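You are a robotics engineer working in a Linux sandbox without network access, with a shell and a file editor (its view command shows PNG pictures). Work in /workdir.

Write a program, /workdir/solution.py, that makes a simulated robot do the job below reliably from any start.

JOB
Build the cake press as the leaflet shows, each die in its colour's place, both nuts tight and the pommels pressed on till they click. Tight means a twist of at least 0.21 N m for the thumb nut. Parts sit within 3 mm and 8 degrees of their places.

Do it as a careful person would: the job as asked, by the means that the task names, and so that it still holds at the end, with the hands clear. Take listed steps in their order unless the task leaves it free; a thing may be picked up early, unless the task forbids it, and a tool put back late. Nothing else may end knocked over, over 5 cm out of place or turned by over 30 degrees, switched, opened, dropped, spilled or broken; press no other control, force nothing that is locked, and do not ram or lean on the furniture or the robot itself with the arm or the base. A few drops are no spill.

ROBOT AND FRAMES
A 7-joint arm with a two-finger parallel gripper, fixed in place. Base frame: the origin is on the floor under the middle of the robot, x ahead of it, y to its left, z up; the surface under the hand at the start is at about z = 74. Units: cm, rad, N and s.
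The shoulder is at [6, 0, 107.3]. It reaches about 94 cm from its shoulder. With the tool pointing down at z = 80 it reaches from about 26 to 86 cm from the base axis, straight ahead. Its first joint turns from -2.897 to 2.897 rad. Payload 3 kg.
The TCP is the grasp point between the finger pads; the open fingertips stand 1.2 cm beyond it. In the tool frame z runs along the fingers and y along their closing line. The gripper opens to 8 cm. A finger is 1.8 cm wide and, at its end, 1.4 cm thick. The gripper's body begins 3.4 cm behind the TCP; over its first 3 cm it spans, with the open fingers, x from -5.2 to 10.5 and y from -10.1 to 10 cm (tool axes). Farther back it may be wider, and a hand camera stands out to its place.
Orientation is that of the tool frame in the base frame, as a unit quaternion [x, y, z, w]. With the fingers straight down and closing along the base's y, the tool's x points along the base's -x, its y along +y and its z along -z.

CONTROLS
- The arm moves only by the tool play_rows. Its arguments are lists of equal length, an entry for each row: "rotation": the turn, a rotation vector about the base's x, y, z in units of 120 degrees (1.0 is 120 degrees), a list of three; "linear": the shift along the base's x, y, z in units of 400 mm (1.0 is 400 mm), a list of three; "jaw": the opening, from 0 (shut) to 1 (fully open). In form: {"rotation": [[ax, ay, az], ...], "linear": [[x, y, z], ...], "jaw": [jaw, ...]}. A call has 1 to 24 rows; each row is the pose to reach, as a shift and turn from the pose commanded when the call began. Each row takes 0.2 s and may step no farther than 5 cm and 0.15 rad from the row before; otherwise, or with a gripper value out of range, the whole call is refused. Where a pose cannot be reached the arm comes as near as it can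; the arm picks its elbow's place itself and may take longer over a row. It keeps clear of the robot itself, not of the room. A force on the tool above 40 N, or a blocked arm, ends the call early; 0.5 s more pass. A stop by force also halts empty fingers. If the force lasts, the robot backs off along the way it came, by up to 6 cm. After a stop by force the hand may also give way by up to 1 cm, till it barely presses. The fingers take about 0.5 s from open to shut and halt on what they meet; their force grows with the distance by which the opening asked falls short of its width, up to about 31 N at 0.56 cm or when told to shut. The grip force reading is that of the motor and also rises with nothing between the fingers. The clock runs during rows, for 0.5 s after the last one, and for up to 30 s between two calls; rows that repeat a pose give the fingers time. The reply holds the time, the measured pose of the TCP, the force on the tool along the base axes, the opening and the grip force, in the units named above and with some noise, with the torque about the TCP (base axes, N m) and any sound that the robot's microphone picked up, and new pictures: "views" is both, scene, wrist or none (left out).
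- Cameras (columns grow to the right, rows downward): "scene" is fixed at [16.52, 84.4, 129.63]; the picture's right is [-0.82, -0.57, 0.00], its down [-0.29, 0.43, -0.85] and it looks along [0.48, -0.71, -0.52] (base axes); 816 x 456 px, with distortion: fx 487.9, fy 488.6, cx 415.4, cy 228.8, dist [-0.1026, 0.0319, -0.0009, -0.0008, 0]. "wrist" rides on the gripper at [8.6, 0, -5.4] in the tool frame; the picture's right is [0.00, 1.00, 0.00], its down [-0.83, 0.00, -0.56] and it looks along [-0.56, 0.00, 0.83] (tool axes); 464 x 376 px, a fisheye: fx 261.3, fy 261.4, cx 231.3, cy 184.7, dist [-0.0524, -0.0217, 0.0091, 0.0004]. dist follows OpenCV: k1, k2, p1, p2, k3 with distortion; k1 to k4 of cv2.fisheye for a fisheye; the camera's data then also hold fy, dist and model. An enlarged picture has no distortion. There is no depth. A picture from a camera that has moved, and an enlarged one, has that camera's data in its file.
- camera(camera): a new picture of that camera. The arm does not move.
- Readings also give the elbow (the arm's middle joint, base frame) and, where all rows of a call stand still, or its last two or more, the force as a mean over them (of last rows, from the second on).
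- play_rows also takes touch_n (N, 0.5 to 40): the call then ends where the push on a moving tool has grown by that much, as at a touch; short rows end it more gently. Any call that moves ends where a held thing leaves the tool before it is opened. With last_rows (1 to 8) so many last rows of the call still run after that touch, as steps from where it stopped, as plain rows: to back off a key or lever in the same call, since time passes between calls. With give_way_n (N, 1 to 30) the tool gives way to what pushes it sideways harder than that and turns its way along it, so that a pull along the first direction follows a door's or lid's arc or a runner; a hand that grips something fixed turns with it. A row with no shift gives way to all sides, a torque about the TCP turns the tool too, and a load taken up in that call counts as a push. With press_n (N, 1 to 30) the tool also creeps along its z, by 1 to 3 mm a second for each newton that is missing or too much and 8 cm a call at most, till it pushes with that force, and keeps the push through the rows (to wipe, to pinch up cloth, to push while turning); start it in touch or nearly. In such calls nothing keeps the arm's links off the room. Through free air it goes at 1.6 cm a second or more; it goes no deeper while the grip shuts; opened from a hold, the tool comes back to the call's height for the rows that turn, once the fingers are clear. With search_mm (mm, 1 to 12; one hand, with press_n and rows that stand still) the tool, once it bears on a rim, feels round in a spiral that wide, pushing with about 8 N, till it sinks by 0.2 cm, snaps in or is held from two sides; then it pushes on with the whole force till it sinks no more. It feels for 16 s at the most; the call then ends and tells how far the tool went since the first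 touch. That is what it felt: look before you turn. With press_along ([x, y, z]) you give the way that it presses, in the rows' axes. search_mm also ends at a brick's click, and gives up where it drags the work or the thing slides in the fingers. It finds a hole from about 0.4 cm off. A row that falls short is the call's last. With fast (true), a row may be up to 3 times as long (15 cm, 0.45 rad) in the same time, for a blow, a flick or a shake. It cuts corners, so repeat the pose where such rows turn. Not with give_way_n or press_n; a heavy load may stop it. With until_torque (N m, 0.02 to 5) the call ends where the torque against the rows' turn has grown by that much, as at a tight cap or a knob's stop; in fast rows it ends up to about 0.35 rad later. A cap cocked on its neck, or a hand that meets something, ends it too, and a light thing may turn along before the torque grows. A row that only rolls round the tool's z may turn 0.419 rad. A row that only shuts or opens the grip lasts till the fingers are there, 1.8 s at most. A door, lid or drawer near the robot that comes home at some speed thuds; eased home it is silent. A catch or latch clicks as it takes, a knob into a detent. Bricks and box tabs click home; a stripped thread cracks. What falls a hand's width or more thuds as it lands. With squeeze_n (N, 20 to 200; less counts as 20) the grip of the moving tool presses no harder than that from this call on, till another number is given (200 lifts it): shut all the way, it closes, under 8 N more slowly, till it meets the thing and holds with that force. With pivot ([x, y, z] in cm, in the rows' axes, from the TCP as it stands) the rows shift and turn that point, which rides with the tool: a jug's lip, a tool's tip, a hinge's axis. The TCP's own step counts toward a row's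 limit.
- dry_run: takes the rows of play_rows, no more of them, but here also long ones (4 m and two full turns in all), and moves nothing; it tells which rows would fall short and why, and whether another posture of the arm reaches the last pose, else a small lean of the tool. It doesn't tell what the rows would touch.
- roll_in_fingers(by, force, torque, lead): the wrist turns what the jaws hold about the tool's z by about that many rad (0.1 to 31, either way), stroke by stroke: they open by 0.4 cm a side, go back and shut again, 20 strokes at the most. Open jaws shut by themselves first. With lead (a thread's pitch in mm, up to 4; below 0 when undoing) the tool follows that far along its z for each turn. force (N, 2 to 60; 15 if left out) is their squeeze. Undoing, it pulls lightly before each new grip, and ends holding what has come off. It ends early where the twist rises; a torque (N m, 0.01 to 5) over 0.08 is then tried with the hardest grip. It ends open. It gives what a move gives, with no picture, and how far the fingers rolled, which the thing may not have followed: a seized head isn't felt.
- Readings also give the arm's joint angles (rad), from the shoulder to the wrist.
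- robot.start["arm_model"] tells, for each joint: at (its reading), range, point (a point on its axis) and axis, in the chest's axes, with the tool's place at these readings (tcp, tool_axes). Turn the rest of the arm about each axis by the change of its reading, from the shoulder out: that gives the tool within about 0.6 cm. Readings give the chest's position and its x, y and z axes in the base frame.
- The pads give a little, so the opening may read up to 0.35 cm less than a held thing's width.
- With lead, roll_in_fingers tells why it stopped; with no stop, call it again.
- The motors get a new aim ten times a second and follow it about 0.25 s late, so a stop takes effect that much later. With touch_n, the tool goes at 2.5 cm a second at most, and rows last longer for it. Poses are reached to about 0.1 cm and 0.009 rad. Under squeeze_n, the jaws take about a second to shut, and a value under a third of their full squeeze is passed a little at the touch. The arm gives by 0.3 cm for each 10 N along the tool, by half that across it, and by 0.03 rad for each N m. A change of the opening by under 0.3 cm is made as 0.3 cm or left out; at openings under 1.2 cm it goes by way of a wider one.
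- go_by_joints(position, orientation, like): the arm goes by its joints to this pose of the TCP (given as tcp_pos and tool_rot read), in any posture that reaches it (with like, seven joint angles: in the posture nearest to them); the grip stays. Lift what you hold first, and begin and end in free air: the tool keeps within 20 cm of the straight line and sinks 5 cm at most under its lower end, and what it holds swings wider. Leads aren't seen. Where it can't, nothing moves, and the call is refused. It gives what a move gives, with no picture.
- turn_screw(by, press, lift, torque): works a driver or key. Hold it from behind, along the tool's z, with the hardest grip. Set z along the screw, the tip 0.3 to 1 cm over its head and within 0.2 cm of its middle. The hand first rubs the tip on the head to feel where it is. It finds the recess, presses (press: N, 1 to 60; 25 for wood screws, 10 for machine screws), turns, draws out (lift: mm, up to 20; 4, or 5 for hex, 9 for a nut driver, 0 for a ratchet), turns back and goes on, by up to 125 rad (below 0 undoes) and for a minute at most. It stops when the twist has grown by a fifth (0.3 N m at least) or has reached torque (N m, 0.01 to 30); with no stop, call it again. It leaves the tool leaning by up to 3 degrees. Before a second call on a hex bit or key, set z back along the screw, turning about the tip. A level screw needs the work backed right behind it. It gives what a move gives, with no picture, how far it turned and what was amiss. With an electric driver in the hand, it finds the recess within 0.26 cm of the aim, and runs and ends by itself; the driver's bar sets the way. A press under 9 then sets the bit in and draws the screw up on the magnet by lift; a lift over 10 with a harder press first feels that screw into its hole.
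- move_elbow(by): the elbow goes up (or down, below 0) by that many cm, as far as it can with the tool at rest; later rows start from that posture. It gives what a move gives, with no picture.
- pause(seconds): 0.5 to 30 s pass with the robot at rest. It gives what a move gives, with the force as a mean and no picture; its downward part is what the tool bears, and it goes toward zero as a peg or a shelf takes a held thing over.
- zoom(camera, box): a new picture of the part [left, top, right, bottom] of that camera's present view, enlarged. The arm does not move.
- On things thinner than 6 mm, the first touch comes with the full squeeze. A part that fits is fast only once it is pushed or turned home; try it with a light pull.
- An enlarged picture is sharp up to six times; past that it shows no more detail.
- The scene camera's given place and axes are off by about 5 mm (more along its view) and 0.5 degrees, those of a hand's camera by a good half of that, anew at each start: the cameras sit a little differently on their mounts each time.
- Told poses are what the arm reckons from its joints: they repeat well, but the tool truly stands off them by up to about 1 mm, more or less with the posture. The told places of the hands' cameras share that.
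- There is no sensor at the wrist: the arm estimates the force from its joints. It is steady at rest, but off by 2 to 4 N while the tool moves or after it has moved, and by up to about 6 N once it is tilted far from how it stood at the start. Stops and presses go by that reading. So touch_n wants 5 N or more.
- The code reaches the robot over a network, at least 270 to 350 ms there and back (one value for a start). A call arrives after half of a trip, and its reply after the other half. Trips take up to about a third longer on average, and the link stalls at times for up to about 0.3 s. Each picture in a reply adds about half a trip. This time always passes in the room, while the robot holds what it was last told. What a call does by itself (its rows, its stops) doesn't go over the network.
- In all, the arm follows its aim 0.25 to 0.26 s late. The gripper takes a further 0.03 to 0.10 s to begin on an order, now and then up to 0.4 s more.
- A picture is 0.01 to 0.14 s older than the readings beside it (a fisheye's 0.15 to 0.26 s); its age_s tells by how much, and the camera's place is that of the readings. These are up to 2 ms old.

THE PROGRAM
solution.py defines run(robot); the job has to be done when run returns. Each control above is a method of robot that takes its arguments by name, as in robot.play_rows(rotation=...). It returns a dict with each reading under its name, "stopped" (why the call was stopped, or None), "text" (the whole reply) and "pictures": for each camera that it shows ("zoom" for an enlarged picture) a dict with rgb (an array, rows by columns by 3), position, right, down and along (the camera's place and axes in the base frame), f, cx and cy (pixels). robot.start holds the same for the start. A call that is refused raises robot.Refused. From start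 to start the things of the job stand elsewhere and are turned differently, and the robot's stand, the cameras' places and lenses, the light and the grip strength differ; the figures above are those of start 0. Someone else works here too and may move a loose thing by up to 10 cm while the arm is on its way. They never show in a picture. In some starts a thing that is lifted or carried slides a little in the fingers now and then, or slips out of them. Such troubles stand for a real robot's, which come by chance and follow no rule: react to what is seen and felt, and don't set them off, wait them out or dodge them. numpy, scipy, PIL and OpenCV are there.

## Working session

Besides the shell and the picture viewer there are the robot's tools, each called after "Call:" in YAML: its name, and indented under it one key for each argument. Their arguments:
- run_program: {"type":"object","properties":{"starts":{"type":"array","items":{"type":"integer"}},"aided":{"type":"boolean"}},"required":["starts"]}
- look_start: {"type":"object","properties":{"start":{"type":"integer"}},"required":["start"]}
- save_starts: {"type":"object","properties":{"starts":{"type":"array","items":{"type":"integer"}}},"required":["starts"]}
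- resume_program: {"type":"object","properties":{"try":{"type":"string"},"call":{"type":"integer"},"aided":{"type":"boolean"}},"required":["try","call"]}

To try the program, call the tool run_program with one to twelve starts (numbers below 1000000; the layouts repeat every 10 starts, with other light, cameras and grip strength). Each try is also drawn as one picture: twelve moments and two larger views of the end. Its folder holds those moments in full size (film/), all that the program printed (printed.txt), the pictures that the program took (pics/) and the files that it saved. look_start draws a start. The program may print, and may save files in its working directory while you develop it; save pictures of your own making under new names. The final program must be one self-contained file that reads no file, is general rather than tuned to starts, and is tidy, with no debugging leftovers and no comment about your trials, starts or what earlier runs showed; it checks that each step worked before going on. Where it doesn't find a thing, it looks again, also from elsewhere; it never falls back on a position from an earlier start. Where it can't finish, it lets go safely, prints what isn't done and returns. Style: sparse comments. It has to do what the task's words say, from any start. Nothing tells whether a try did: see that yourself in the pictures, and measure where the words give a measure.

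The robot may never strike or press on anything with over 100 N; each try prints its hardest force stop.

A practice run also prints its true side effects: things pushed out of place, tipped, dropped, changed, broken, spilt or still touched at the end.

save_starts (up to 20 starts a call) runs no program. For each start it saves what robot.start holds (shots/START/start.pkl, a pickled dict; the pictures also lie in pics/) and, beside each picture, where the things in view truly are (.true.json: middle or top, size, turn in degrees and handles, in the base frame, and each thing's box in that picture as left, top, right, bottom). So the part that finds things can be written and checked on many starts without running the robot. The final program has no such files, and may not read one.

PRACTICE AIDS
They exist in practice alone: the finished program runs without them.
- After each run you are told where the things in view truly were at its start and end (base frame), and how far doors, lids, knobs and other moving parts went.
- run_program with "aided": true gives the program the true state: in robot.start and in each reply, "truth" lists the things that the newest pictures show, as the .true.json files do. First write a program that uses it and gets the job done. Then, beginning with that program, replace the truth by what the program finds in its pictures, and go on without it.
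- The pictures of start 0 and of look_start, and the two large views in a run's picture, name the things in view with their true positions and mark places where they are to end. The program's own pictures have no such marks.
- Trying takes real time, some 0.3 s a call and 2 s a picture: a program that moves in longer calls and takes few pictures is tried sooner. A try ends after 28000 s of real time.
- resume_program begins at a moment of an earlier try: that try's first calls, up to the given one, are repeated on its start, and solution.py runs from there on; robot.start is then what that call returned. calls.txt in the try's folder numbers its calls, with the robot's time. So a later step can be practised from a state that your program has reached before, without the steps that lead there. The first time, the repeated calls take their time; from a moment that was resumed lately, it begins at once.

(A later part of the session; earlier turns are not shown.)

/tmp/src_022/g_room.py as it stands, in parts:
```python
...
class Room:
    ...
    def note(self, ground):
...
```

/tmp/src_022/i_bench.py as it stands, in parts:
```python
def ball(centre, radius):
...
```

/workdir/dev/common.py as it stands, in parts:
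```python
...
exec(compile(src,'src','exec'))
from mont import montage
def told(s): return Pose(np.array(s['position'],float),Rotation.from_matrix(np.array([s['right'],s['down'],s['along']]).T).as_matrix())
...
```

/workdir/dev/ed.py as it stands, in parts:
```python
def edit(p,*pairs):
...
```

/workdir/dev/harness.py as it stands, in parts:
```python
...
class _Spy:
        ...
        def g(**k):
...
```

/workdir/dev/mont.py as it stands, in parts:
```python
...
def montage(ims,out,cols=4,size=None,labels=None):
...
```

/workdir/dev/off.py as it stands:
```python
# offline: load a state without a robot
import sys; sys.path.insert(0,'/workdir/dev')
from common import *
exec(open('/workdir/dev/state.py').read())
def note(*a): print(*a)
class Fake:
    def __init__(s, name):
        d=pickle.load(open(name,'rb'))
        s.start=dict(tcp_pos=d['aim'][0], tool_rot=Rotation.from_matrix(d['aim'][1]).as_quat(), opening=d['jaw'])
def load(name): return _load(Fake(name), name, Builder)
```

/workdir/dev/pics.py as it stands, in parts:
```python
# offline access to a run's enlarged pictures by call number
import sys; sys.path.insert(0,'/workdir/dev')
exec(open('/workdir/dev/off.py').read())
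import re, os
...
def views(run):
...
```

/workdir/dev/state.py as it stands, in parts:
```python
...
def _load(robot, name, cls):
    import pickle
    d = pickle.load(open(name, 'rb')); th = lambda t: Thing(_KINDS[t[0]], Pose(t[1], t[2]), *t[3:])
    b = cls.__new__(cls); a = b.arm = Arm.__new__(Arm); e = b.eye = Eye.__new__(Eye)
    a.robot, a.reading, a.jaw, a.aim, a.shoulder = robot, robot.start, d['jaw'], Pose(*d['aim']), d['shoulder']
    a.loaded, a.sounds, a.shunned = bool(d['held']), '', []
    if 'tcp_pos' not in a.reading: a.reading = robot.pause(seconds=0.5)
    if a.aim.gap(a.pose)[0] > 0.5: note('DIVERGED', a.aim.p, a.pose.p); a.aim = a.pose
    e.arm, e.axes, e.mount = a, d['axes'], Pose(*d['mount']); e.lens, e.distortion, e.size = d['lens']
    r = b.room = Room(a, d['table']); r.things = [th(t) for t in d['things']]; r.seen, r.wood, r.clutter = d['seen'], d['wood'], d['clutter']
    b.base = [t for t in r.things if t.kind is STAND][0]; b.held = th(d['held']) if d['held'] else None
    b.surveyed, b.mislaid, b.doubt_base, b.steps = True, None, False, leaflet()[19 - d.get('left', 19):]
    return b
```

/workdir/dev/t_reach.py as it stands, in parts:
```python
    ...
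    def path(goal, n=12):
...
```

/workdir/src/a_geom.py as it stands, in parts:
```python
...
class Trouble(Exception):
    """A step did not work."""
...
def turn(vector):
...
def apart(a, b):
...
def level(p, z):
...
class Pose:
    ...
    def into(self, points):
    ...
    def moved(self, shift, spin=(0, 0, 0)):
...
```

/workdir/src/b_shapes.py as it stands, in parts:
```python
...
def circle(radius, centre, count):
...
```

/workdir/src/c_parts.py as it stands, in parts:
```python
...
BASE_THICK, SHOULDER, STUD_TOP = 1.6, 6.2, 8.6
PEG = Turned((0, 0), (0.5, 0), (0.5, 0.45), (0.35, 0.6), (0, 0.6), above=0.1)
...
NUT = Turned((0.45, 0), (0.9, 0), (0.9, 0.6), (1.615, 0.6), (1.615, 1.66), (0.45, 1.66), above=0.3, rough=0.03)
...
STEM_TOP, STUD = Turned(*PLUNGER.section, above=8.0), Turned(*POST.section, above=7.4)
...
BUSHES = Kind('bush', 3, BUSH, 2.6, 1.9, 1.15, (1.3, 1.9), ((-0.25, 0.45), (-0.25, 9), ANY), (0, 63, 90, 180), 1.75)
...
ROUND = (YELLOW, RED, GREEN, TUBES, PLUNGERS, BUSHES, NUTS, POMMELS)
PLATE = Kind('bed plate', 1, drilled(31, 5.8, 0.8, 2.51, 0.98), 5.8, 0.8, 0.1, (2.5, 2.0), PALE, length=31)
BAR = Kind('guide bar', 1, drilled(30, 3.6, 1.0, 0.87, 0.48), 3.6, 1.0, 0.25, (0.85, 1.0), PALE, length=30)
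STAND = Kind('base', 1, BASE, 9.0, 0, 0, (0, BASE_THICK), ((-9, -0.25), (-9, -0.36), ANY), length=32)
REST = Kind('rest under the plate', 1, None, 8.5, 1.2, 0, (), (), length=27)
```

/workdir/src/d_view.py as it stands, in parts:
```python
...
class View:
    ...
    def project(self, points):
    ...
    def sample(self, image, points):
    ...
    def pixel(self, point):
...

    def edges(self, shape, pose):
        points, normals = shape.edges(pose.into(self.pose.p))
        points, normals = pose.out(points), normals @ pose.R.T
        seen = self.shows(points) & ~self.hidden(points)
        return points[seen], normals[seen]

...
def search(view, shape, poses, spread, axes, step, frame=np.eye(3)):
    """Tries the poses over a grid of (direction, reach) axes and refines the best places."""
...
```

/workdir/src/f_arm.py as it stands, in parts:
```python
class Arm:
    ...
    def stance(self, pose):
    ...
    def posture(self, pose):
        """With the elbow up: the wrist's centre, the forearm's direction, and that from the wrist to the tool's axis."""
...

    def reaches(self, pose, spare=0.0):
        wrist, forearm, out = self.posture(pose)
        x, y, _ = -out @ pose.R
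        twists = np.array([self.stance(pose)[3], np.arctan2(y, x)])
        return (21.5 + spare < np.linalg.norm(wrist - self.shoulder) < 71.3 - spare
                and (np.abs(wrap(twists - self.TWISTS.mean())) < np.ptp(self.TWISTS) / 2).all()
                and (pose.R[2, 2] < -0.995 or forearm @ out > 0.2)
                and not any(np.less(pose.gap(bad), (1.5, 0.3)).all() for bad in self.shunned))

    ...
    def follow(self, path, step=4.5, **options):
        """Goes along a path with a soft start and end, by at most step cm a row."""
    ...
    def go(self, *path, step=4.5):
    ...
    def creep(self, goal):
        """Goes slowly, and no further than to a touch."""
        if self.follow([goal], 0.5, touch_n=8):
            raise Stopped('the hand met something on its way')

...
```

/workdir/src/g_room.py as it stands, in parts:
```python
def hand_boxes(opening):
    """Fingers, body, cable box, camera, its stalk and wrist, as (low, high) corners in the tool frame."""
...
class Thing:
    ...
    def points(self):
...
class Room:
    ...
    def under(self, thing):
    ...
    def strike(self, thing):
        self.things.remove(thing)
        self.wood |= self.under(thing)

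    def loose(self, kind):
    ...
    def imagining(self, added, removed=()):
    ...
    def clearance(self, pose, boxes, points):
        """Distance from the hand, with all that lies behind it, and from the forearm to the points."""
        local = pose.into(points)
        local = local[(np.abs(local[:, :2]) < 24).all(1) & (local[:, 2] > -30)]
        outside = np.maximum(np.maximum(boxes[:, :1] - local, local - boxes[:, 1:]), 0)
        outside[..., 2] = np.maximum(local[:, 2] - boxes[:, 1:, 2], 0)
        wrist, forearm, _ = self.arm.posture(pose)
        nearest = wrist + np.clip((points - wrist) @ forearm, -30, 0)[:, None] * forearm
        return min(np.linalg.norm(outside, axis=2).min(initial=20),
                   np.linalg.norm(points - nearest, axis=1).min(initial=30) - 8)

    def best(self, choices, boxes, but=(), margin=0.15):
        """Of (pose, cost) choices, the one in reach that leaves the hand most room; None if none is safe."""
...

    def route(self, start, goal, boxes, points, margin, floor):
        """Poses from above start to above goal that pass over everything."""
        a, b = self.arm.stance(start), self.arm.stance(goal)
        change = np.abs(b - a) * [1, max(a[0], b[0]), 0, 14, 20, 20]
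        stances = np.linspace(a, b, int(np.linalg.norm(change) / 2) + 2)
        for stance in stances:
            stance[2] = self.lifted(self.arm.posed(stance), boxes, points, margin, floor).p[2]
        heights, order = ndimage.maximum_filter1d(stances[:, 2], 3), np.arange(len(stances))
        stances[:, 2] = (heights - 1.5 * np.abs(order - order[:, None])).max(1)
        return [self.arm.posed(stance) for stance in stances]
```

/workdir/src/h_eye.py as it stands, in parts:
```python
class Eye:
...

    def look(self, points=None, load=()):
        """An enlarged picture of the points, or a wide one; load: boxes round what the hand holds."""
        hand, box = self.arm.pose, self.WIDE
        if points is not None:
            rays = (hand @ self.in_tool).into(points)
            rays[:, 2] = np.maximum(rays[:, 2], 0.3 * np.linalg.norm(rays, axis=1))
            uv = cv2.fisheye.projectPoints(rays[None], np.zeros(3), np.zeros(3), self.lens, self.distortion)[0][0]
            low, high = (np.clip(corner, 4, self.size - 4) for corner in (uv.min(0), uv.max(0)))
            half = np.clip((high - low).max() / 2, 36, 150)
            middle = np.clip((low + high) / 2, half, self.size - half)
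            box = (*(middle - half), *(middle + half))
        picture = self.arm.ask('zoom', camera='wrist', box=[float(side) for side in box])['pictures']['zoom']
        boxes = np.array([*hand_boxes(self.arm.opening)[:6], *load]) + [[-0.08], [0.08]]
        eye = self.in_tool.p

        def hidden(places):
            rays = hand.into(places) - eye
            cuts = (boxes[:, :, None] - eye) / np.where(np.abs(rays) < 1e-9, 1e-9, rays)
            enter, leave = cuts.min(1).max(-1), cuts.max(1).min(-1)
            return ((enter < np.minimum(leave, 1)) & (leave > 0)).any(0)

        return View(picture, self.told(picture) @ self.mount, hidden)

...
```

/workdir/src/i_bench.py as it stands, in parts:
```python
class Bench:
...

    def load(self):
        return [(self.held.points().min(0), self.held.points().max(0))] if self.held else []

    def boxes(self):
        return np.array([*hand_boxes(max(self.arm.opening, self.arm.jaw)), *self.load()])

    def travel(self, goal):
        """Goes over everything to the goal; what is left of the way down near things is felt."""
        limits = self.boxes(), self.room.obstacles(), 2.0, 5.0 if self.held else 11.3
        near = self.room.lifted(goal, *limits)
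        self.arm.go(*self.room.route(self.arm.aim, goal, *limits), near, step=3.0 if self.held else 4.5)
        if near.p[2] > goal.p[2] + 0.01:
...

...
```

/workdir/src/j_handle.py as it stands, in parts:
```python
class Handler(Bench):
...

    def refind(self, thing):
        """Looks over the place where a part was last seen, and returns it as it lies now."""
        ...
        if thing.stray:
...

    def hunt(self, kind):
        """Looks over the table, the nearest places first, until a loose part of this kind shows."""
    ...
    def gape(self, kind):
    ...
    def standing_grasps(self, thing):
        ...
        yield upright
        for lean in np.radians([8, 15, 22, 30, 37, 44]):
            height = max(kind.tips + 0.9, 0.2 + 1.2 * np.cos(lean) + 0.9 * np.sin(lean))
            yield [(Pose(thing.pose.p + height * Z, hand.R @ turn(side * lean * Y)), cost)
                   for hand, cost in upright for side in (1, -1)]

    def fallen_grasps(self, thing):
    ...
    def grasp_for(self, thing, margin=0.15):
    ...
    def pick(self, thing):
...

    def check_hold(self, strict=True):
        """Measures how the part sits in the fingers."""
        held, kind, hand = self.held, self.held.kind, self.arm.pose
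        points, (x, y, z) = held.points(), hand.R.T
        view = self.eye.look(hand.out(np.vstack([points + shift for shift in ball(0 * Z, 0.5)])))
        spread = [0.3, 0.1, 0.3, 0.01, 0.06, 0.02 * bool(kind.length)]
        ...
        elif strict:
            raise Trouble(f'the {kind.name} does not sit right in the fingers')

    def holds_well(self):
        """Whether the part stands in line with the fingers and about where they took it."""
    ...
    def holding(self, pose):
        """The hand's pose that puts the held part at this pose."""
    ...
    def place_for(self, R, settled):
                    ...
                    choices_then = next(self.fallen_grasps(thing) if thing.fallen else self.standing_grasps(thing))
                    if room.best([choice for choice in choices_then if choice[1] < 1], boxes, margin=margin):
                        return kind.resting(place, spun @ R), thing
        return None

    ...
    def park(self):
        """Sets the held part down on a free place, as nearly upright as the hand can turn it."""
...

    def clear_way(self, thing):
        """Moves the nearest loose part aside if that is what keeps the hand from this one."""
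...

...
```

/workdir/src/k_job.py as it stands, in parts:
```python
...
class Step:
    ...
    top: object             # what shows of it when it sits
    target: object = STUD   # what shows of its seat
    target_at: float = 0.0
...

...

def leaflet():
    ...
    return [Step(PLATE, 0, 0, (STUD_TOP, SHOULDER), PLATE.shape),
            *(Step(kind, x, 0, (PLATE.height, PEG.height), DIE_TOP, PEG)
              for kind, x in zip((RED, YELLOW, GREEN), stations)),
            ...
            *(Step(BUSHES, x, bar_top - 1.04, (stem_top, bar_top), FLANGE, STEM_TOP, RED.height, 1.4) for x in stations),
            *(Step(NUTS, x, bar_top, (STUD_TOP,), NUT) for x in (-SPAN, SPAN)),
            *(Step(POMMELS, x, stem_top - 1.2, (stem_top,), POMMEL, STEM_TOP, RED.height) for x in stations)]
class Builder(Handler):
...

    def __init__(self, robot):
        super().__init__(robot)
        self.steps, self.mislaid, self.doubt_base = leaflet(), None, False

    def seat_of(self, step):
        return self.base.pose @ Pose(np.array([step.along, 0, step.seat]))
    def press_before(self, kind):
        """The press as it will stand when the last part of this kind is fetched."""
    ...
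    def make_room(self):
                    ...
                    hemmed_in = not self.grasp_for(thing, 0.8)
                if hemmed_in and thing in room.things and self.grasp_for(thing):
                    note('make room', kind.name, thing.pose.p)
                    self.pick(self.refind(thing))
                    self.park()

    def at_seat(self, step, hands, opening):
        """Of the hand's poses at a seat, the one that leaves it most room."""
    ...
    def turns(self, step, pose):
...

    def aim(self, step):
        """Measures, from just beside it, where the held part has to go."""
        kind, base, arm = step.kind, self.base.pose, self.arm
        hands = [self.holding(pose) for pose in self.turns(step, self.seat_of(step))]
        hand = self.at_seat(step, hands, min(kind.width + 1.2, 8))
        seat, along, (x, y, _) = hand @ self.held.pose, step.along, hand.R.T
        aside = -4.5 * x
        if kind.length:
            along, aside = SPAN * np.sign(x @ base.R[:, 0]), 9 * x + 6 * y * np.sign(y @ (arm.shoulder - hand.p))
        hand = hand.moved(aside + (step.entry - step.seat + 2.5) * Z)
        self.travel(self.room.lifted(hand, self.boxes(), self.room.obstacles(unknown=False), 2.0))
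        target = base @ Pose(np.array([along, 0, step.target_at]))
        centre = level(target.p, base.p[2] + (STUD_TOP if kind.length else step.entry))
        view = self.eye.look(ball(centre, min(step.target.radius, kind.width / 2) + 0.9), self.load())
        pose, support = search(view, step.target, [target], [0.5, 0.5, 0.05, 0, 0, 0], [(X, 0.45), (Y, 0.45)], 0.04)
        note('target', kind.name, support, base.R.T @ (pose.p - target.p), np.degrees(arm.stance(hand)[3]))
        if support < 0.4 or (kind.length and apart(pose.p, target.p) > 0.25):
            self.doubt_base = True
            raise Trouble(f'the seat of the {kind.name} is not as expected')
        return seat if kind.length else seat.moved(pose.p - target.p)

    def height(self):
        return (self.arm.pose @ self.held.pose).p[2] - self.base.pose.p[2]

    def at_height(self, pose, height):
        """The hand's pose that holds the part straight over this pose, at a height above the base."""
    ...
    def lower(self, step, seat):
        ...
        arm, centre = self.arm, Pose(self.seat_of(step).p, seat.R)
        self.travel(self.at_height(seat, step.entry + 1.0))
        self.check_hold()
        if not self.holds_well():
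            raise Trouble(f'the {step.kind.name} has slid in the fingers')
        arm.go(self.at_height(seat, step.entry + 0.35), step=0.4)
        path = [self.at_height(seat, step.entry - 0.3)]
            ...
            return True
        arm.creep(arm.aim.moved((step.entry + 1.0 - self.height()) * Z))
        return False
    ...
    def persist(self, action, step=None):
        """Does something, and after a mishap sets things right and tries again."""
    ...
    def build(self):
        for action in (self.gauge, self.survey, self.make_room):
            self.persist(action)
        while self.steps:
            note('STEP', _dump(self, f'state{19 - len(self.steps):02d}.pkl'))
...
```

```bash
cd /workdir; cut -c1-260 runs/026_start9/log.txt
```

```text
#5 at 37 [-0.513 0.979 0.25 1.325 -0.552 0.237 -2.782] 0.186
#6 dry 37 86 69.559 0.177 every row is in reach
#7 dry 37 87 70.516 0.233 every row is in reach
#8 dry 37 87.5 70.995 0.267 every row is in reach
#9 dry 37 88 71.474 0.309 every row is in reach
#10 dry 37 88.5 71.953 0.383 every row is in reach
#11 dry 37 89 72.433 0.415 would fall short: row 8 (row 8: the arm is stretched; short by 0.7 cm and 0.0 rad; no clear posture reaches the last pose from here)
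#12 real 37 87 69.439 0.175 [0.096 0.008] [-0.471 1.311 0.25 0.969 -0.546 0.222 -2.836] [-1.3 0.2 1.8] None
#13 real 37 88 70.406 0.229 [0.075 0.008] [-0.464 1.374 0.279 0.85 -0.525 0.279 -2.885] [-2.4 1.9 2.4] None
#14 real 37 88.5 70.89 0.262 [0.058 0.006] [-0.456 1.412 0.29 0.782 -0.515 0.311 -2.908] [-1.3 0.8 1.8] None
#15 real 37 89 71.374 0.302 [0.075 0.007] [-0.44 1.464 0.307 0.681 -0.499 0.358 -2.946] [-0.3 1.3 1.3] None
#16 real 37 89.5 71.859 0.363 [0.044 0.003] [-0.41 1.555 0.328 0.51 -0.459 0.429 -3.009] [-1.8 0.9 2.1] None
#17 real 37 90 72.343 0.417 [0.493 0.008] [-0.386 1.59 0.29 0.44 -0.41 0.454 -3.023] [-1.1 0.2 0.9] None
#21 at 44 [-0.447 0.972 0.12 1.375 -0.599 0.033 -2.663] 0.215
#22 dry 44 86 69.161 -0.002 every row is in reach
#23 dry 44 87 70.106 0.05 every row is in reach
#24 dry 44 87.5 70.579 0.08 every row is in reach
#25 dry 44 88 71.052 0.116 every row is in reach
#26 dry 44 88.5 71.526 0.161 every row is in reach
#27 dry 44 89 72 0.264 every row is in reach
#28 real 44 87 69.031 -0.004 [0.076 0.003] [-0.421 1.316 0.12 0.998 -0.588 0.035 -2.702] [-0.7 1 0.9] None
#29 real 44 88 69.987 0.047 [0.042 0.003] [-0.431 1.375 0.171 0.89 -0.574 0.093 -2.758] [-1.3 1.6 0.7] None
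#30 real 44 88.5 70.466 0.076 [0.118 0.003] [-0.435 1.408 0.194 0.836 -0.565 0.119 -2.787] [-1.1 0.9 1.1] None
#31 real 44 89 70.945 0.11 [0.044 0.003] [-0.433 1.45 0.225 0.756 -0.552 0.159 -2.829] [-2.4 1.4 0.5] None
#32 real 44 89.5 71.425 0.153 [0.074 0.005] [-0.428 1.501 0.253 0.667 -0.534 0.201 -2.875] [0.2 2.3 0.1] None
#33 real 44 90 71.904 0.222 [0.092 0.007] [-0.394 1.618 0.293 0.454 -0.431 0.293 -3.007] [-0.9 1.5 1.3] None
#37 at 48 [-0.386 0.986 0.026 1.382 -0.564 -0.075 -2.646] -0.102
#38 dry 48 86 69.132 -0.095 every row is in reach
#39 dry 48 87 70.069 -0.044 every row is in reach
#40 dry 48 87.5 70.538 -0.014 every row is in reach
#41 dry 48 88 71.008 0.021 every row is in reach
#42 dry 48 88.5 71.478 0.065 every row is in reach
#43 dry 48 89 71.949 0.142 every row is in reach
#44 real 48 87 68.996 -0.098 [0.02 0.003] [-0.386 1.335 0.042 0.993 -0.548 -0.065 -2.672] [-1.7 1.8 0.2] None
#45 real 48 88 69.946 -0.048 [0.047 0.003] [-0.403 1.393 0.101 0.888 -0.546 -0.009 -2.724] [-0.7 1.5 1.5] None
#46 real 48 88.5 70.421 -0.019 [0.059 0.004] [-0.412 1.421 0.131 0.838 -0.543 0.021 -2.754] [-2.2 1.9 2] None
#47 real 48 89 70.897 0.015 [0.049 0.004] [-0.417 1.466 0.169 0.757 -0.532 0.061 -2.8] [-1.4 2.4 0.9] None
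#48 real 48 89.5 71.373 0.056 [0.045 0.005] [-0.415 1.518 0.209 0.667 -0.517 0.106 -2.852] [-1.9 1.4 0.2] None
#49 real 48 90 71.85 0.12 [0.047 0.006] [-0.401 1.606 0.258 0.511 -0.475 0.175 -2.941] [-0.9 1.7 0.3] None
#51 end 47.91 1.121
```

```bash
cd /workdir; sed 's/stopped in row.*as far along as the tool got//' runs/024_start6/log.txt | cut -c1-170 | sed -n '/^#24[0-9]/,/^#275/p' | head -30; sed -n 242,262p runs/024_start6/raw.txt | cut -c1-230
cat > dev/fk.py <<'EOF'
import pickle, numpy as np
from scipy.spatial.transform import Rotation as Ro
M=pickle.load(open('/workdir/shots/0/start.pkl','rb'))['arm_model']
def fk(q):
    P=np.array(M['point'],float)+[0,0,107.3]; A=np.array(M['axis'],float); tcp=np.array(M['tcp'])+[0,0,107.3]
    for i in range(7):
        R=Ro.from_rotvec(A[i]/np.linalg.norm(A[i])*(q[i]-M['at'][i])).as_matrix(); c=P[i].copy()
        P[i+1:]=(P[i+1:]-c)@R.T+c; A[i+1:]=A[i+1:]@R.T; tcp=R@(tcp-c)+c
    return P,A,tcp
EOF
cat > /tmp/t1.py <<'EOF'
exec(open('/workdir/dev/common.py').read().replace("from mont","sys.path.insert(0,'/workdir/dev')\nfrom mont"))
from fk import fk
np.set_printoptions(precision=2,suppress=True)
def caps(q,pts):
    P,A,t=fk(q); w=P[4]; f=A[4]; l=A[5]
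    out=[]
    for s in (-7.5,0,7.5):
        c=w+s*l; n=c+np.clip((pts-c)@f,-25,0)[:,None]*f; d=np.linalg.norm(pts-n,axis=1); out.append((s,round(d.min(),2),pts[d.argmin()]))
    return t,w,l,out
d=pickle.load(open('/workdir/runs/023_start1/state09.pkl','rb'))
K={k.name:k for k in (*ROUND,PLATE,BAR,STAND,REST)}
pts=np.vstack([Thing(K[t[0]],Pose(t[1],t[2])).points() for t in d['things']])
print(caps([-0.063,1.014,0.216,1.511,-1.292,0.052,-2.098],pts))
print(caps([-0.066,0.977,0.209,1.557,-1.304,0.045,-2.08],pts))
EOF
python /tmp/t1.py
```

```text
#241 seated tube 0.766 [0.002 0.082 -0.074]
#241 STEP state06.pkl
#246 sight tube 0.666 [0.029 -0.068 0.068] [0 -0 0] [5 -12.713 -27.173]
#248 TROUBLE the hand met something on its way
#254 sight tube 0.97 [0.041 0.064 -0.049] [-0 0 -0] [155 -30.347 -21.168]
#257 grip 4.93 29.9
#259 hold tube 0.725 [-1.58 -0.042 2.153] [0.011 -0.039 0.003] [-0.059 0.774 0] 4.93
#259 park [60.506 -25.683 73.993] 0.081 0 [124.748 -35.508 -5.933]
#262 hold tube 0.732 [-1.612 -0.042 2.143] [-0.032 -0 -0.01] [0.013 -0.742 -0] 4.93
#263 set down [0.056 0.041 -0.005]  [0.002 0.705 -0.424 2.044 -1.121 0.318 -0.967]
#270 sight tube 0.84 [-0.014 -0.153 0.035] [0 -0 0] [15 0 -0]
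#273 grip 4.87 29.9
#275 hold tube 0.745 [-0.016 -0.044 3.039] [0.026 -0.049 0.014] [0.138 0.208 -0] 4.87
#242 play_rows 13 {} 451.9 [68.24 -36.03 101.08] [0.8 -0.1 -0.7] 6.05 0.1 [-0.429 0.593 -0.127 1.377 0.079 1.173 -0.044] None
#243 zoom 0 {'camera': 'wrist'} None
#244 play_rows 7 {} 455.8 [79.47 -42.8 87.07] [-0.2 -1.8 0.5] 6.44 0.1 [-0.508 1.023 -0.028 1.18 0.171 0.421 -0.222] None
#245 play_rows 14 {'touch_n': 8} 459.5 [79.52 -42.81 80.27] [-1.1 -0.6 -0.3] 6.44 0.1 [-0.515 1.171 -0.016 1.091 0.173 0.361 -0.23] None
#246 zoom 0 {'camera': 'wrist'} None
#247 play_rows 1 {} 461.2 [79.52 -42.81 80.28] [-1.1 -0.5 -0.5] 6.44 0.1 [-0.515 1.171 -0.016 1.091 0.173 0.361 -0.23] None
#248 play_rows 9 {'touch_n': 8} 463.5 [80.71 -43.29 78.35] [0.2 -0.5 0] 6.44 0 [-0.499 1.288 -0.044 0.923 0.157 0.408 -0.194] stopped in row 7: the force on the tool changed by as much as was asked; the commanded pose now lies on 
#249 play_rows 6 {'touch_n': 8} 465.6 [79.48 -42.75 80.53] [-0.2 -1.7 -1.2] 6.44 0 [-0.506 1.162 -0.028 1.101 0.169 0.361 -0.215] None
#250 play_rows 9 {} 468.5 [68.15 -36.13 101.06] [2.1 -0.3 -1.4] 6.44 0.2 [-0.433 0.593 -0.129 1.375 0.089 1.175 -0.047] None
#251 zoom 0 {'camera': 'wrist'} None
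#252 play_rows 23 {} 475.3 [79.97 -41.65 86.88] [-1.6 -0.5 -1.1] 6.44 0 [-0.52 1.025 0.019 1.178 -0.712 0.442 -2.121] None
#253 play_rows 14 {'touch_n': 8} 479 [79.99 -41.66 80.11] [-0.9 0.1 -0.5] 6.44 0.1 [-0.501 1.173 -0.019 1.08 -0.728 0.389 -2.07] None
#254 zoom 0 {'camera': 'wrist'} None
#255 play_rows 1 {} 480.6 [80.02 -41.67 79.99] [-0.6 0.5 -0.7] 6.44 0 [-0.501 1.175 -0.021 1.079 -0.728 0.387 -2.07] None
#256 play_rows 9 {'touch_n': 8} 483.3 [81.42 -43.71 76.61] [-0.5 -0.2 -0.3] 6.44 0 [-0.529 1.41 0.031 0.738 -0.66 0.482 -2.197] None
#257 play_rows 4 {} 485.6 [81.44 -43.69 76.63] [-0.7 -0.4 -0.4] 4.93 29.9 [-0.529 1.41 0.031 0.74 -0.66 0.48 -2.196] None
#258 play_rows 4 {'touch_n': 8} 487.3 [81.46 -43.68 78.17] [-0.7 -0.6 -2.4] 4.93 29.7 [-0.531 1.356 0.031 0.801 -0.667 0.476 -2.19] None
#259 zoom 0 {'camera': 'wrist'} None
#260 play_rows 14 {} 492.2 [60.45 -25.67 83.83] [0.6 0.6 -2.4] 4.93 30 [-0.016 0.513 -0.394 2.126 -1.044 0.408 -1.119] None
#261 play_rows 12 {'touch_n': 8} 495.5 [60.39 -25.7 78.14] [-0.5 0.8 -1.9] 4.93 30 [-0.002 0.663 -0.419 2.066 -1.108 0.333 -0.995] None
#262 zoom 0 {'camera': 'wrist'} None
(array([79.64, 17.02, 77.1 ]), array([66.06,  6.11, 91.35]), array([-0.8 ,  0.33, -0.5 ]), [(-7.5, np.float64(14.19), array([63.51,  5.71, 83.99])), (0, np.float64(7.8), array([63.51,  5.71, 83.99])), (7.5, np.float64(5.24), array([63.15,  6.3 , 83.99]))])
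(array([78.8 , 16.68, 77.73]), array([65.45,  5.75, 92.17]), array([-0.8 ,  0.31, -0.51]), [(-7.5, np.float64(14.56), array([63.51,  5.71, 83.99])), (0, np.float64(8.4), array([63.51,  5.71, 83.99])), (7.5, np.float64(6.03), array([63.15,  6.3 , 83.99]))])
```

```bash
cd /workdir; cat > /tmp/t2.py <<'EOF'
exec(open('/workdir/dev/pics.py').read())
get,d=views('/workdir/runs/024_start6')
ims=[]
for n in (243,246,251,254):
    v=get(n); im=np.clip(v.rgb,0,255).astype(np.uint8).copy()
    for p in ([70.4,-37.9,74],):
        u=v.project(np.array([p]))[0]; cv2.circle(im,tuple(int(x) for x in u),6,(255,0,255),1)
    ims.append(im)
montage(ims,'/tmp/m0.png',4,size=420)
EOF
python /tmp/t2.py; grep -A14 "^#248 " runs/024_start6/texts.txt | cut -c1-300
```

```text
#248 play_rows
clock: 463.5
tcp_pos: [80.71, -43.29, 78.35]
tool_rot: [0.208, 0.943, -0.062, 0.253]
wrist_force: [0.2, -0.5, 0.0]
ft_torque: [-0.09, 0.09, 0.12]
opening: 6.44
grasp_force: 0.0
joint angles: [-0.499, 1.288, -0.044, 0.923, 0.157, 0.408, -0.194]
elbow: [34.49, -16.01, 108.19]
joints allow a turn about the tool's z of: [2.443, -3.84]
chest position: [0.0, 0.0, 107.29]
chest axes: [[1.0, 0.0, 0.0], [0.0, 1.0, 0.0], [0.0, 0.0, 1.0]]
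stopped in row 7: the force on the tool changed by as much as was asked; the commanded pose now lies on the row's line, as far along as the tool got
#249 play_rows
```

View /tmp/m0.png

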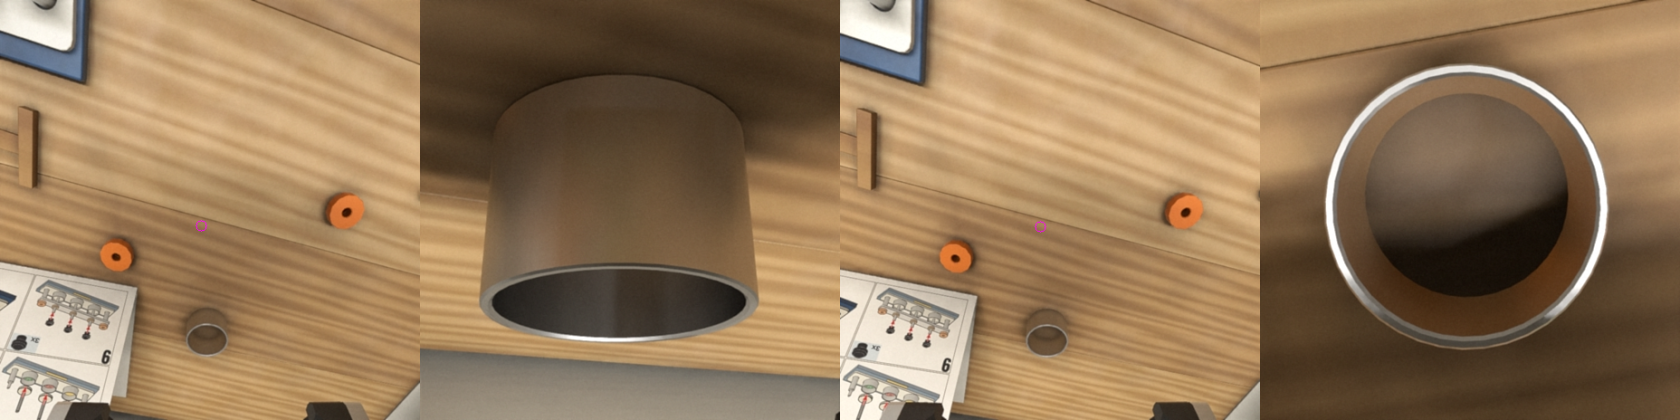

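```bash
cd /workdir; for f in runs/024_start7/raw.txt runs/024_start4/raw.txt; do grep -B9 "left the tool" $f | grep -v " zoom " | cut -c1-150; echo; done | head -120; grep -h " hold " runs/02[24]*/log.txt | awk '{print}' | python -c "
import sys,re
import numpy as np
for l in sys.stdin:
    m=re.findall(r'\[([^\]]*)\]',l); d=np.array(m[1].split(),float); r=np.array(m[2].split(),float)
    if abs(d).max()>.2 or abs(r).max()>1.5: print(l.strip())
"
```

```text
#79 play_rows 3 {'touch_n': 8} 130.7 [79.37 17.21 78.02] [0.8 0.8 -1.5] 5.73 43 [0.068 1.056 0.237 1.204 -0.262 0.911 -1.115] None
#81 play_rows 13 {} 134.7 [61.62 0.13 88.04] [0.2 0.9 -0.9] 5.73 43.4 [-0.321 0.328 0.319 2.197 -0.159 0.641 -1.492] None
#83 play_rows 6 {} 137.4 [67.37 9.35 87.54] [0.9 1.3 -0.2] 5.73 43 [-0.155 0.497 0.321 1.944 -0.227 0.731 -1.302] None
#84 play_rows 2 {'touch_n': 8} 138.7 [67.41 9.35 86.6] [-0.4 1.1 -0.4] 5.73 43 [-0.152 0.515 0.316 1.944 -0.234 0.714 -1.299] None
#86 play_rows 2 {} 140.6 [67.37 9.34 85.88] [2.4 1.1 -0.5] 5.73 43.3 [-0.148 0.529 0.311 1.944 -0.239 0.702 -1.293] None
#87 play_rows 17 {'touch_n': 6} 144.8 [67.39 9.29 83.59] [0 1.5 -0.1] 5.73 42.9 [-0.138 0.572 0.297 1.941 -0.258 0.661 -1.283] None
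#88 play_rows 24 {'touch_n': 6} 149.2 [67.39 9.31 77.91] [0.4 1.1 1] 0 31.5 [-0.112 0.691 0.26 1.915 -0.298 0.567 -1.258] stopped in row 19: the held 
--
#116 play_rows 4 {} 206.8 [44.11 60.23 76.08] [0.5 1 0.5] 4.23 42.5 [0.754 0.97 0.312 1.45 -0.365 0.777 -0.072] None
#117 play_rows 4 {'touch_n': 8} 208.4 [44.11 60.19 77.62] [2.1 0.5 -0.6] 4.23 43 [0.749 0.939 0.319 1.466 -0.36 0.794 -0.073] None
#119 play_rows 24 {} 215 [71.4 11.63 83.32] [0.9 -0.1 1] 4.23 42.7 [0.073 0.661 0.112 1.759 -0.101 0.717 -0.211] None
#120 play_rows 1 {} 216.1 [71.4 11.26 82.1] [1 1.6 -0.2] 4.23 42.9 [0.072 0.684 0.106 1.758 -0.103 0.696 -0.206] None
#122 play_rows 4 {} 218.3 [67.37 9.31 81.21] [1.3 2.2 0.5] 4.23 42.8 [0.045 0.599 0.105 1.943 -0.103 0.595 -0.222] None
#123 play_rows 4 {'touch_n': 8} 220 [67.39 9.27 79.55] [2.3 -0.1 0.6] 4.23 43.1 [0.049 0.635 0.101 1.936 -0.108 0.569 -0.218] None
#125 play_rows 2 {} 222 [67.42 9.27 78.9] [0.8 0 0.1] 0 33.2 [0.051 0.649 0.098 1.93 -0.11 0.559 -0.218] stopped in row 2: the held thing left the too
--
#360 play_rows 12 {} 664.4 [49.45 -20.3 101.13] [0.9 1.2 0.6] 3.66 0.1 [-0.693 -0.131 0.255 2.382 0.04 0.887 -0.031] None
#362 play_rows 7 {} 667.8 [57.7 -24.19 86.6] [1 0.2 0.9] 4.05 0 [-0.698 0.387 0.258 2.145 -0.164 0.627 -0.154] None
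#363 play_rows 17 {'touch_n': 8} 672 [57.7 -24.17 78.37] [-0.3 1.1 -0.6] 4.05 0.2 [-0.648 0.569 0.194 2.117 -0.227 0.473 -0.11] None
#365 play_rows 1 {} 673.7 [57.78 -24.23 78.27] [0.5 0.3 -0.3] 4.05 0 [-0.648 0.574 0.192 2.112 -0.229 0.473 -0.11] None
#366 play_rows 4 {'touch_n': 8} 675.4 [57.76 -24.33 76.38] [0.8 -0.2 -0.1] 4.05 0 [-0.635 0.62 0.176 2.096 -0.239 0.443 -0.103] None
#367 play_rows 4 {} 677.3 [57.75 -24.31 76.4] [0.7 -0.4 -0.2] 2.46 42.6 [-0.635 0.62 0.176 2.098 -0.239 0.442 -0.103] None
#368 play_rows 3 {'touch_n': 8} 679.1 [57.78 -24.3 77.91] [0.6 0.3 -0.5] 0 29 [-0.641 0.583 0.185 2.11 -0.227 0.466 -0.103] stopped in row 3: the held
--
#396 play_rows 14 {} 738.5 [40.06 -17.48 101.04] [-0.3 0.6 0.6] 3.63 0.1 [-0.688 -0.436 0.215 2.677 0.119 0.892 -0.089] None
#398 play_rows 7 {} 741.9 [48.21 -21.59 86.48] [0.9 1.4 0.6] 4.14 0.1 [-0.667 0.166 0.187 2.487 -0.072 0.494 -0.208] None
#399 play_rows 17 {'touch_n': 8} 746.1 [48.2 -21.61 78.37] [0 1.2 0.9] 4.14 0.1 [-0.616 0.393 0.117 2.456 -0.162 0.3 -0.138] None
#401 play_rows 1 {} 747.8 [48.22 -21.72 78.37] [0.5 -0.2 0.9] 4.14 0.1 [-0.618 0.393 0.117 2.454 -0.162 0.302 -0.141] None
#402 play_rows 4 {'touch_n': 8} 749.4 [48.17 -21.77 76.41] [0.6 0.4 -0.3] 4.14 0 [-0.602 0.45 0.096 2.438 -0.178 0.26 -0.129] None
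#403 play_rows 4 {} 751.2 [48.16 -21.75 76.37] [-0.2 -0.3 1.3] 2.46 43.1 [-0.611 0.452 0.105 2.44 -0.171 0.257 -0.138] None
#404 play_rows 4 {'touch_n': 8} 752.8 [48.16 -21.79 77.83] [1.7 1 -0.4] 0 22 [-0.623 0.408 0.119 2.452 -0.159 0.288 -0.15] stopped in row 4: the held 

#347 play_rows 7 {} 646.7 [64.56 40.51 86.51] [1.1 0.2 0.3] 6.46 0 [0.518 0.745 0.108 1.51 -0.089 0.894 -0.209] None
#348 play_rows 14 {'touch_n': 8} 650.3 [64.58 40.53 79.71] [-0.3 1.4 1.1] 6.46 0 [0.524 0.866 0.099 1.489 -0.101 0.794 -0.204] None
#350 play_rows 1 {} 652 [64.57 40.52 79.72] [-0.3 1.4 1.2] 6.46 0.2 [0.524 0.866 0.099 1.489 -0.101 0.794 -0.204] None
#351 play_rows 6 {'touch_n': 8} 654.1 [64.62 40.57 76.89] [0.5 1.2 1.8] 6.46 0.1 [0.525 0.922 0.098 1.471 -0.108 0.749 -0.208] None
#352 play_rows 4 {} 656 [64.61 40.55 76.86] [0.4 1.1 1.9] 4.86 36.9 [0.525 0.922 0.098 1.471 -0.108 0.749 -0.208] None
#353 play_rows 4 {'touch_n': 8} 657.6 [64.57 40.54 78.44] [1.6 -0.3 0.4] 4.86 37.1 [0.529 0.89 0.094 1.48 -0.11 0.775 -0.199] None
#355 play_rows 4 {} 660.1 [64.55 40.52 82] [1.7 0.6 0.6] 0 28.3 [0.522 0.817 0.101 1.515 -0.105 0.803 -0.199] stopped in row 4: the held thing left th
--
#365 play_rows 7 {} 677.8 [65.47 39.44 86.45] [1.6 -0.9 1] 6.4 0 [0.487 0.752 0.124 1.499 -0.112 0.901 -0.197] None
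#366 play_rows 14 {'touch_n': 8} 681.5 [65.49 39.42 79.77] [1.3 -0.1 1.6] 6.4 0 [0.487 0.867 0.119 1.485 -0.12 0.792 -0.197] None
#368 play_rows 1 {} 683.2 [65.51 39.39 79.7] [1.3 -0.1 2.2] 6.4 0.1 [0.489 0.871 0.117 1.484 -0.122 0.794 -0.195] None
#369 play_rows 6 {'touch_n': 8} 685.3 [65.41 39.34 76.89] [2.2 -0.6 1.6] 6.4 0.1 [0.492 0.923 0.112 1.468 -0.127 0.757 -0.194] None
#370 play_rows 4 {} 687.2 [65.38 39.37 76.89] [1.5 -0.1 -0.5] 4.82 36.7 [0.494 0.923 0.112 1.468 -0.127 0.757 -0.192] None
#371 play_rows 3 {'touch_n': 8} 688.6 [65.45 39.38 78.41] [0.3 -0.4 0.5] 4.82 37.1 [0.49 0.894 0.115 1.477 -0.126 0.777 -0.194] None
#373 play_rows 4 {} 691 [65.4 39.4 81.99] [1.5 -0.8 0.5] 0 27.5 [0.511 0.822 0.093 1.503 -0.099 0.819 -0.202] stopped in row 4: the held thing left th

#163 hold thumb nut 0.966 [0.796 0.006 1.278] [0.408 -0 -0.235] [0.069 1.213 0.001] 3.12
#302 hold tube 0.727 [0.037 0.011 3.558] [0.066 0.013 0.533] [-0.188 -0.174 0] 4.81
#331 hold guide bar 0.907 [0.011 0.015 1.971] [-0.008 0.006 0.499] [0.024 0.085 0.02] 3.54
```

```bash
cd /workdir; cp -r src /tmp/src_024; cat > /tmp/e2.py <<'EOF'
import sys; sys.path.insert(0,'/workdir/dev')
from ed import edit
edit('src/f_arm.py',
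("""    def reaches(self, pose, spare=0.0):""",
'''    def limbs(self, pose):
        """The forearm's direction, and the front ends of it and of the lobe on its left.
        A wrist that is nearly straight also rolls, to share the hand's twist."""
        wrist, forearm, out = self.posture(pose)
        along, ends = pose.R[:, 2], []
        for roll in (0, 0.4 * np.sign(0.8 - self.stance(pose)[3])) if forearm @ out < 0.5 else (0,):
            rolled = turn(roll * along) @ out
            ends += [wrist + self.OFFSET * (out - rolled) + left * np.cross(rolled, along) for left in (0, 7.5)]
        return forearm, np.array(ends)

    def reaches(self, pose, spare=0.0):'''),
("< 71.3 - spare","< 71.8 - spare"),
("forearm @ out > 0.2)","forearm @ out > 0.15)"),
("if self.follow([goal], 0.5, touch_n=8):","if self.follow([goal], 0.5, touch_n=12):"),
)
edit('src/g_room.py',
("""        wrist, forearm, _ = self.arm.posture(pose)
        nearest = wrist + np.clip((points - wrist) @ forearm, -30, 0)[:, None] * forearm
        return min(np.linalg.norm(outside, axis=2).min(initial=20),
                   np.linalg.norm(points - nearest, axis=1).min(initial=30) - 8)
""","""        forearm, ends = self.arm.limbs(pose)
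        away = points[points[:, 2] > ends[:, 2].min() - 10] - ends[:, None]
        away -= np.clip(away @ forearm, -25, 0)[..., None] * forearm
        return min(np.linalg.norm(outside, axis=2).min(initial=20), np.linalg.norm(away, axis=2).min(initial=30) - 5.8)
"""),
("        self.things.remove(thing)\n        self.wood |= self.under(thing)","        self.things = [other for other in self.things if other is not thing]\n        self.wood |= self.under(thing)"),
('''    def route(self, start, goal, boxes, points, margin, floor):
        """Poses from above start to above goal that pass over everything."""
        a, b = self.arm.stance(start), self.arm.stance(goal)
        change = np.abs(b - a) * [1, max(a[0], b[0]), 0, 14, 20, 20]
        stances = np.linspace(a, b, int(np.linalg.norm(change) / 2) + 2)
''','''    def route(self, stops, boxes, points, margin, floor):
        """Poses from above the first stop to above the last that pass over everything."""
        stops, stances = [self.arm.stance(stop) for stop in stops], []
        for a, b in zip(stops, stops[1:]):
            change = np.abs(b - a) * [1, max(a[0], b[0]), 0, 14, 20, 20]
            stances += list(np.linspace(a, b, int(np.linalg.norm(change) / 2) + 1, endpoint=False))
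        stances = np.array(stances + stops[-1:])
'''),
)
edit('src/h_eye.py',
('''    def look(self, points=None, load=()):
        """An enlarged picture of the points, or a wide one; load: boxes round what the hand holds."""''','''    def look(self, points=None):
        """An enlarged picture of the points, or a wide one."""'''),
("np.array([*hand_boxes(self.arm.opening)[:6], *load]) + [[-0.08], [0.08]]","hand_boxes(self.arm.opening)[:6] + [[-0.08], [0.08]]"),
)
edit('src/d_view.py',
("""    def edges(self, shape, pose):
        points, normals = shape.edges""",'''    def cover(self, outline):
        """From now on, what lies behind this outline counts as hidden."""
        hull, hidden = cv2.convexHull(self.project(outline).astype(np.int32)), self.hidden
        mask = cv2.fillConvexPoly(np.zeros(self.rgb.shape[:2], np.uint8), hull, 1)
        cv2.polylines(mask, [hull], True, 1, int(0.25 / self.pixel(outline)) + 1)
        self.hidden = lambda points: hidden(points) | (self.sample(mask, points[None])[0] > 0)

    def edges(self, shape, pose):
        points, normals = shape.edges'''),
)
edit('src/i_bench.py',
("""    def load(self):
        return [(self.held.points().min(0), self.held.points().max(0))] if self.held else []

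    def boxes(self):
        return np.array([*hand_boxes(max(self.arm.opening, self.arm.jaw)), *self.load()])

    def travel(self, goal):""","""    def boxes(self):
        load = [(self.held.points().min(0), self.held.points().max(0))] if self.held else []
        return np.array([*hand_boxes(max(self.arm.opening, self.arm.jaw)), *load])

    def travel(self, goal, via=()):"""),
("self.room.route(self.arm.aim, goal, *limits)","self.room.route([self.arm.aim, *via, goal], *limits)"),
)
edit('src/j_handle.py',
("""        for lean in np.radians([8, 15, 22, 30, 37, 44]):
            height = max(kind.tips + 0.9, 0.2 + 1.2 * np.cos(lean) + 0.9 * np.sin(lean))
            yield [(Pose(thing.pose.p + height * Z, hand.R @ turn(side * lean * Y)), cost)
                   for hand, cost in upright for side in (1, -1)]
""","""        # At the end of the arm's reach the hand stays short, and takes the part with its very tips.
        for lean, short in ((0.14, 0), (0.26, 0), (0.38, 0), (0.52, 0), (0.52, 0.5), (0.65, 0), (0.65, 0.5),
                            (0.65, 0.9), (0.77, 0.9)):
            point = thing.pose.p + max(kind.tips + 0.9, 0.2 + 1.2 * np.cos(lean) + 0.9 * np.sin(lean)) * Z
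            yield [(Pose(point - side * short * hand.R[:, 0], hand.R @ turn(side * lean * Y)), cost - side * 0.7 * lean)
                   for hand, cost in upright for side in (1, -1)]
"""),
('''    def check_hold(self, strict=True):
        """Measures how the part sits in the fingers."""''','''    def check_hold(self, strict=True, also=()):
        """Measures how the part sits in the fingers; returns the picture, which also shows the given points."""'''),
("view = self.eye.look(hand.out(np.vstack([points + shift for shift in ball(0 * Z, 0.5)])))","view = self.eye.look(np.vstack([*(hand.out(points + shift) for shift in ball(0 * Z, 0.5)), *also]))"),
("""            raise Trouble(f'the {kind.name} does not sit right in the fingers')
""","""            raise Trouble(f'the {kind.name} does not sit right in the fingers')
        return view
"""),
("""                    if room.best([choice for choice in choices_then if choice[1] < 1], boxes, margin=margin):
""","""                    if (room.best([choice for choice in choices_then if choice[1] < 1], boxes, margin=margin)
                            and all(room.clearance(g, hand_boxes(8), thing.points()) > 1 for g in self.kept_clear)):
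"""),
("""    def refind(self, thing):""","""    def __init__(self, robot):
        super().__init__(robot)
        self.kept_clear = []

    def refind(self, thing):"""),
)
s=open('/workdir/src/j_handle.py').read()
s=s[:s.index("    def clear_way(self, thing):")]+'''    def take(self, thing):
        """Picks a part up, having first moved aside the loose parts that keep the hand from it."""
        room, thing = self.room, self.refind(thing)
        if not self.grasp_for(thing):
            others = [t for t in room.things if t is not thing and not t.fitted and t.kind not in (STAND, REST)]
            with room.imagining([], others):
                self.kept_clear = list(filter(None, [self.grasp_for(thing)]))
            for grasp, other in itertools.product(self.kept_clear, others):
                if room.clearance(grasp, hand_boxes(self.gape(thing.kind)), other.points()) < 0.4 and self.grasp_for(other):
                    note('clear way', other.kind.name, other.pose.p)
                    self.pick(self.refind(other))
                    self.park()
            self.kept_clear, thing = [], self.refind(thing)
        self.pick(thing)

    def fetch(self, kind):
        """Ends with a part of this kind held well."""
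        for _ in range(6):
            if not self.room.loose(kind):
                self.hunt(kind)
            self.take(min(self.room.loose(kind), key=lambda t: (
                not self.grasp_for(t), t.fallen, apart(t.middle, self.base.pose.p))))
            if self.holds_well():
                return
            self.park()
        raise Trouble(f'the {kind.name} could not be stood upright')
'''
open('/workdir/src/j_handle.py','w').write(s)
s=open('/workdir/src/k_job.py').read()
a,b=s.index("    def aim(self, step):"),s.index("    def height(self):")
s=s[:a]+'''    def aim(self, step):
        """Brings the held part over its seat, from the side of the press, and measures where it has to go."""
        kind, base, arm = step.kind, self.base.pose, self.arm
        hands = [self.holding(pose) for pose in self.turns(step, self.seat_of(step))]
        seat = self.at_seat(step, hands, min(kind.width + 1.2, 8)) @ self.held.pose
        hand = self.at_height(seat, step.entry + 2.1)
        side = self.at_height(seat, 3.5).moved(9 * np.sign(base.into(arm.aim.p)[1]) * base.R[:, 1])
        self.travel(hand, [side] * bool(apart(arm.aim.p, hand.p) > 9 and arm.reaches(side, 1)))
        rim = ball(level(seat.p, base.p[2] + step.entry), min(step.target.radius, kind.width / 2) + 0.5) if step.target else ()
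        view = self.check_hold(also=rim)
        if not self.holds_well():
            raise Trouble(f'the {kind.name} has slid in the fingers')
        if not step.target:
            return seat
        view.cover(arm.pose.out(self.held.points()))
        target = base @ Pose(np.array([step.along, 0, step.target_at]))
        pose, support = search(view, step.target, [target], [0.3, 0.3, 0.03, 0, 0, 0], [(X, 0.4), (Y, 0.4)], 0.04)
        note('target', kind.name, support, base.R.T @ (pose.p - target.p), hand.R.T @ (pose.p - target.p), np.degrees(arm.stance(hand)[3]))
        if support < 0.4:
            self.doubt_base = True
            raise Trouble(f'the seat of the {kind.name} is not as expected')
        return seat.moved(pose.p - target.p)

'''+s[b:]
open('/workdir/src/k_job.py','w').write(s)
edit('src/k_job.py',
("    target: object = STUD   #","    target: object = None   #"),
("DIE_TOP, PEG)","DIE_TOP)"),
("(STUD_TOP,), NUT) for","(STUD_TOP,), NUT, STUD) for"),
("""        self.travel(self.at_height(seat, step.entry + 1.0))
        self.check_hold()
        if not self.holds_well():
            raise Trouble(f'the {step.kind.name} has slid in the fingers')
""",""),
("step.entry + 1.0 - self.height()","step.entry + 2.1 - self.height()"),
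("""                if hemmed_in and thing in room.things and self.grasp_for(thing):
                    note('make room', kind.name, thing.pose.p)
                    self.pick(self.refind(thing))
""","""                if hemmed_in and thing in room.things:
                    note('make room', kind.name, thing.pose.p)
                    self.take(thing)
"""),
("""        for action in (self.gauge, self.survey, self.make_room):
            self.persist(action)
""","""        self.persist(self.gauge)
        self.persist(self.survey)
        with suppress(Trouble):
            self.persist(self.make_room)
"""),
)
edit('dev/state.py',("    b.surveyed,","    b.kept_clear = []\n    b.surveyed,"))
EOF
python /tmp/e2.py; cat > /tmp/t3.py <<'EOF'
exec(open('/workdir/dev/off.py').read())
import time
np.set_printoptions(precision=2,suppress=True)
for run in ('024_start4','024_start6','024_start7'):
    b=load(f'/workdir/runs/{run}/state00.pkl')
    extra=[Thing(BUSHES,Pose(np.array([90.7,-26.3,74.])))] if run=='024_start7' else []
    b.room.things+=extra
    for t in b.room.things:
        if t.kind in (STAND,REST) or apart(t.pose.p,b.arm.shoulder)<78: continue
        t0=time.time(); g=b.grasp_for(t)
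        with b.room.imagining(b.press_before(t.kind),[o for o in b.room.things if o is not t and o.kind is not STAND]): g2=b.grasp_for(t,.8)
        f=lambda g: None if g is None else (np.degrees(b.arm.stance(g)[3:]), round(apart(g.p,t.pose.p),2), round(np.linalg.norm(b.arm.posture(g)[0]-b.arm.shoulder),1))
        print(run,t.kind.name,round(apart(t.pose.p,b.arm.shoulder),1),f(g),f(g2),round(time.time()-t0,1))
EOF
python /tmp/t3.py
```

```text
024_start4 red die 78.7 (array([15.,  0., -0.]), 0.0, np.float64(70.7)) (array([15.,  0., -0.]), 0.0, np.float64(70.7)) 0.1
024_start4 green die 88.4 (array([164.92,   4.22, -37.  ]), 0.5, np.float64(71.7)) (array([164.92,   4.22, -37.  ]), 0.5, np.float64(71.7)) 0.3
024_start4 thumb nut 82.2 (array([10.  ,  4.84, -6.4 ]), 0.0, np.float64(71.8)) (array([10.  ,  4.84, -6.4 ]), 0.0, np.float64(71.8)) 0.1
024_start4 pommel 80.1 (array([30.  ,  2.49, -7.62]), 0.0, np.float64(69.9)) (array([30.  ,  2.49, -7.62]), 0.0, np.float64(69.9)) 0.2
024_start6 tube 87.1 (array([160.  , -22.85, -19.12]), 0.0, np.float64(71.7)) (array([160.  , -22.85, -19.12]), 0.0, np.float64(71.7)) 0.3
024_start6 pommel 88.0 (array([174.97, -29.21,  -5.87]), 0.5, np.float64(71.8)) (array([  5.03, -27.75, -10.85]), 0.5, np.float64(71.8)) 0.3
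024_start6 pommel 78.6 (array([-25.,   0.,  -0.]), 0.0, np.float64(70.6)) (array([-25.,   0.,  -0.]), 0.0, np.float64(70.6)) 0.1
024_start7 red die 82.3 (array([15.  ,  5.52, -5.82]), 0.0, np.float64(71.8)) (array([15.  ,  5.52, -5.82]), 0.0, np.float64(71.8)) 0.1
024_start7 thumb nut 80.5 (array([ 0.  ,  4.56, -6.6 ]), 0.0, np.float64(70.0)) (array([110.  ,  -4.64,  -6.54]), 0.0, np.float64(71.7)) 0.2
024_start7 pommel 81.4 (array([130.  ,  -7.49,  -2.87]), 0.0, np.float64(71.7)) (array([130.  ,  -7.49,  -2.87]), 0.0, np.float64(71.7)) 0.1
024_start7 bush 88.7 None (array([169.94, -17.05, -33.11]), 0.5, np.float64(71.7)) 0.4
```

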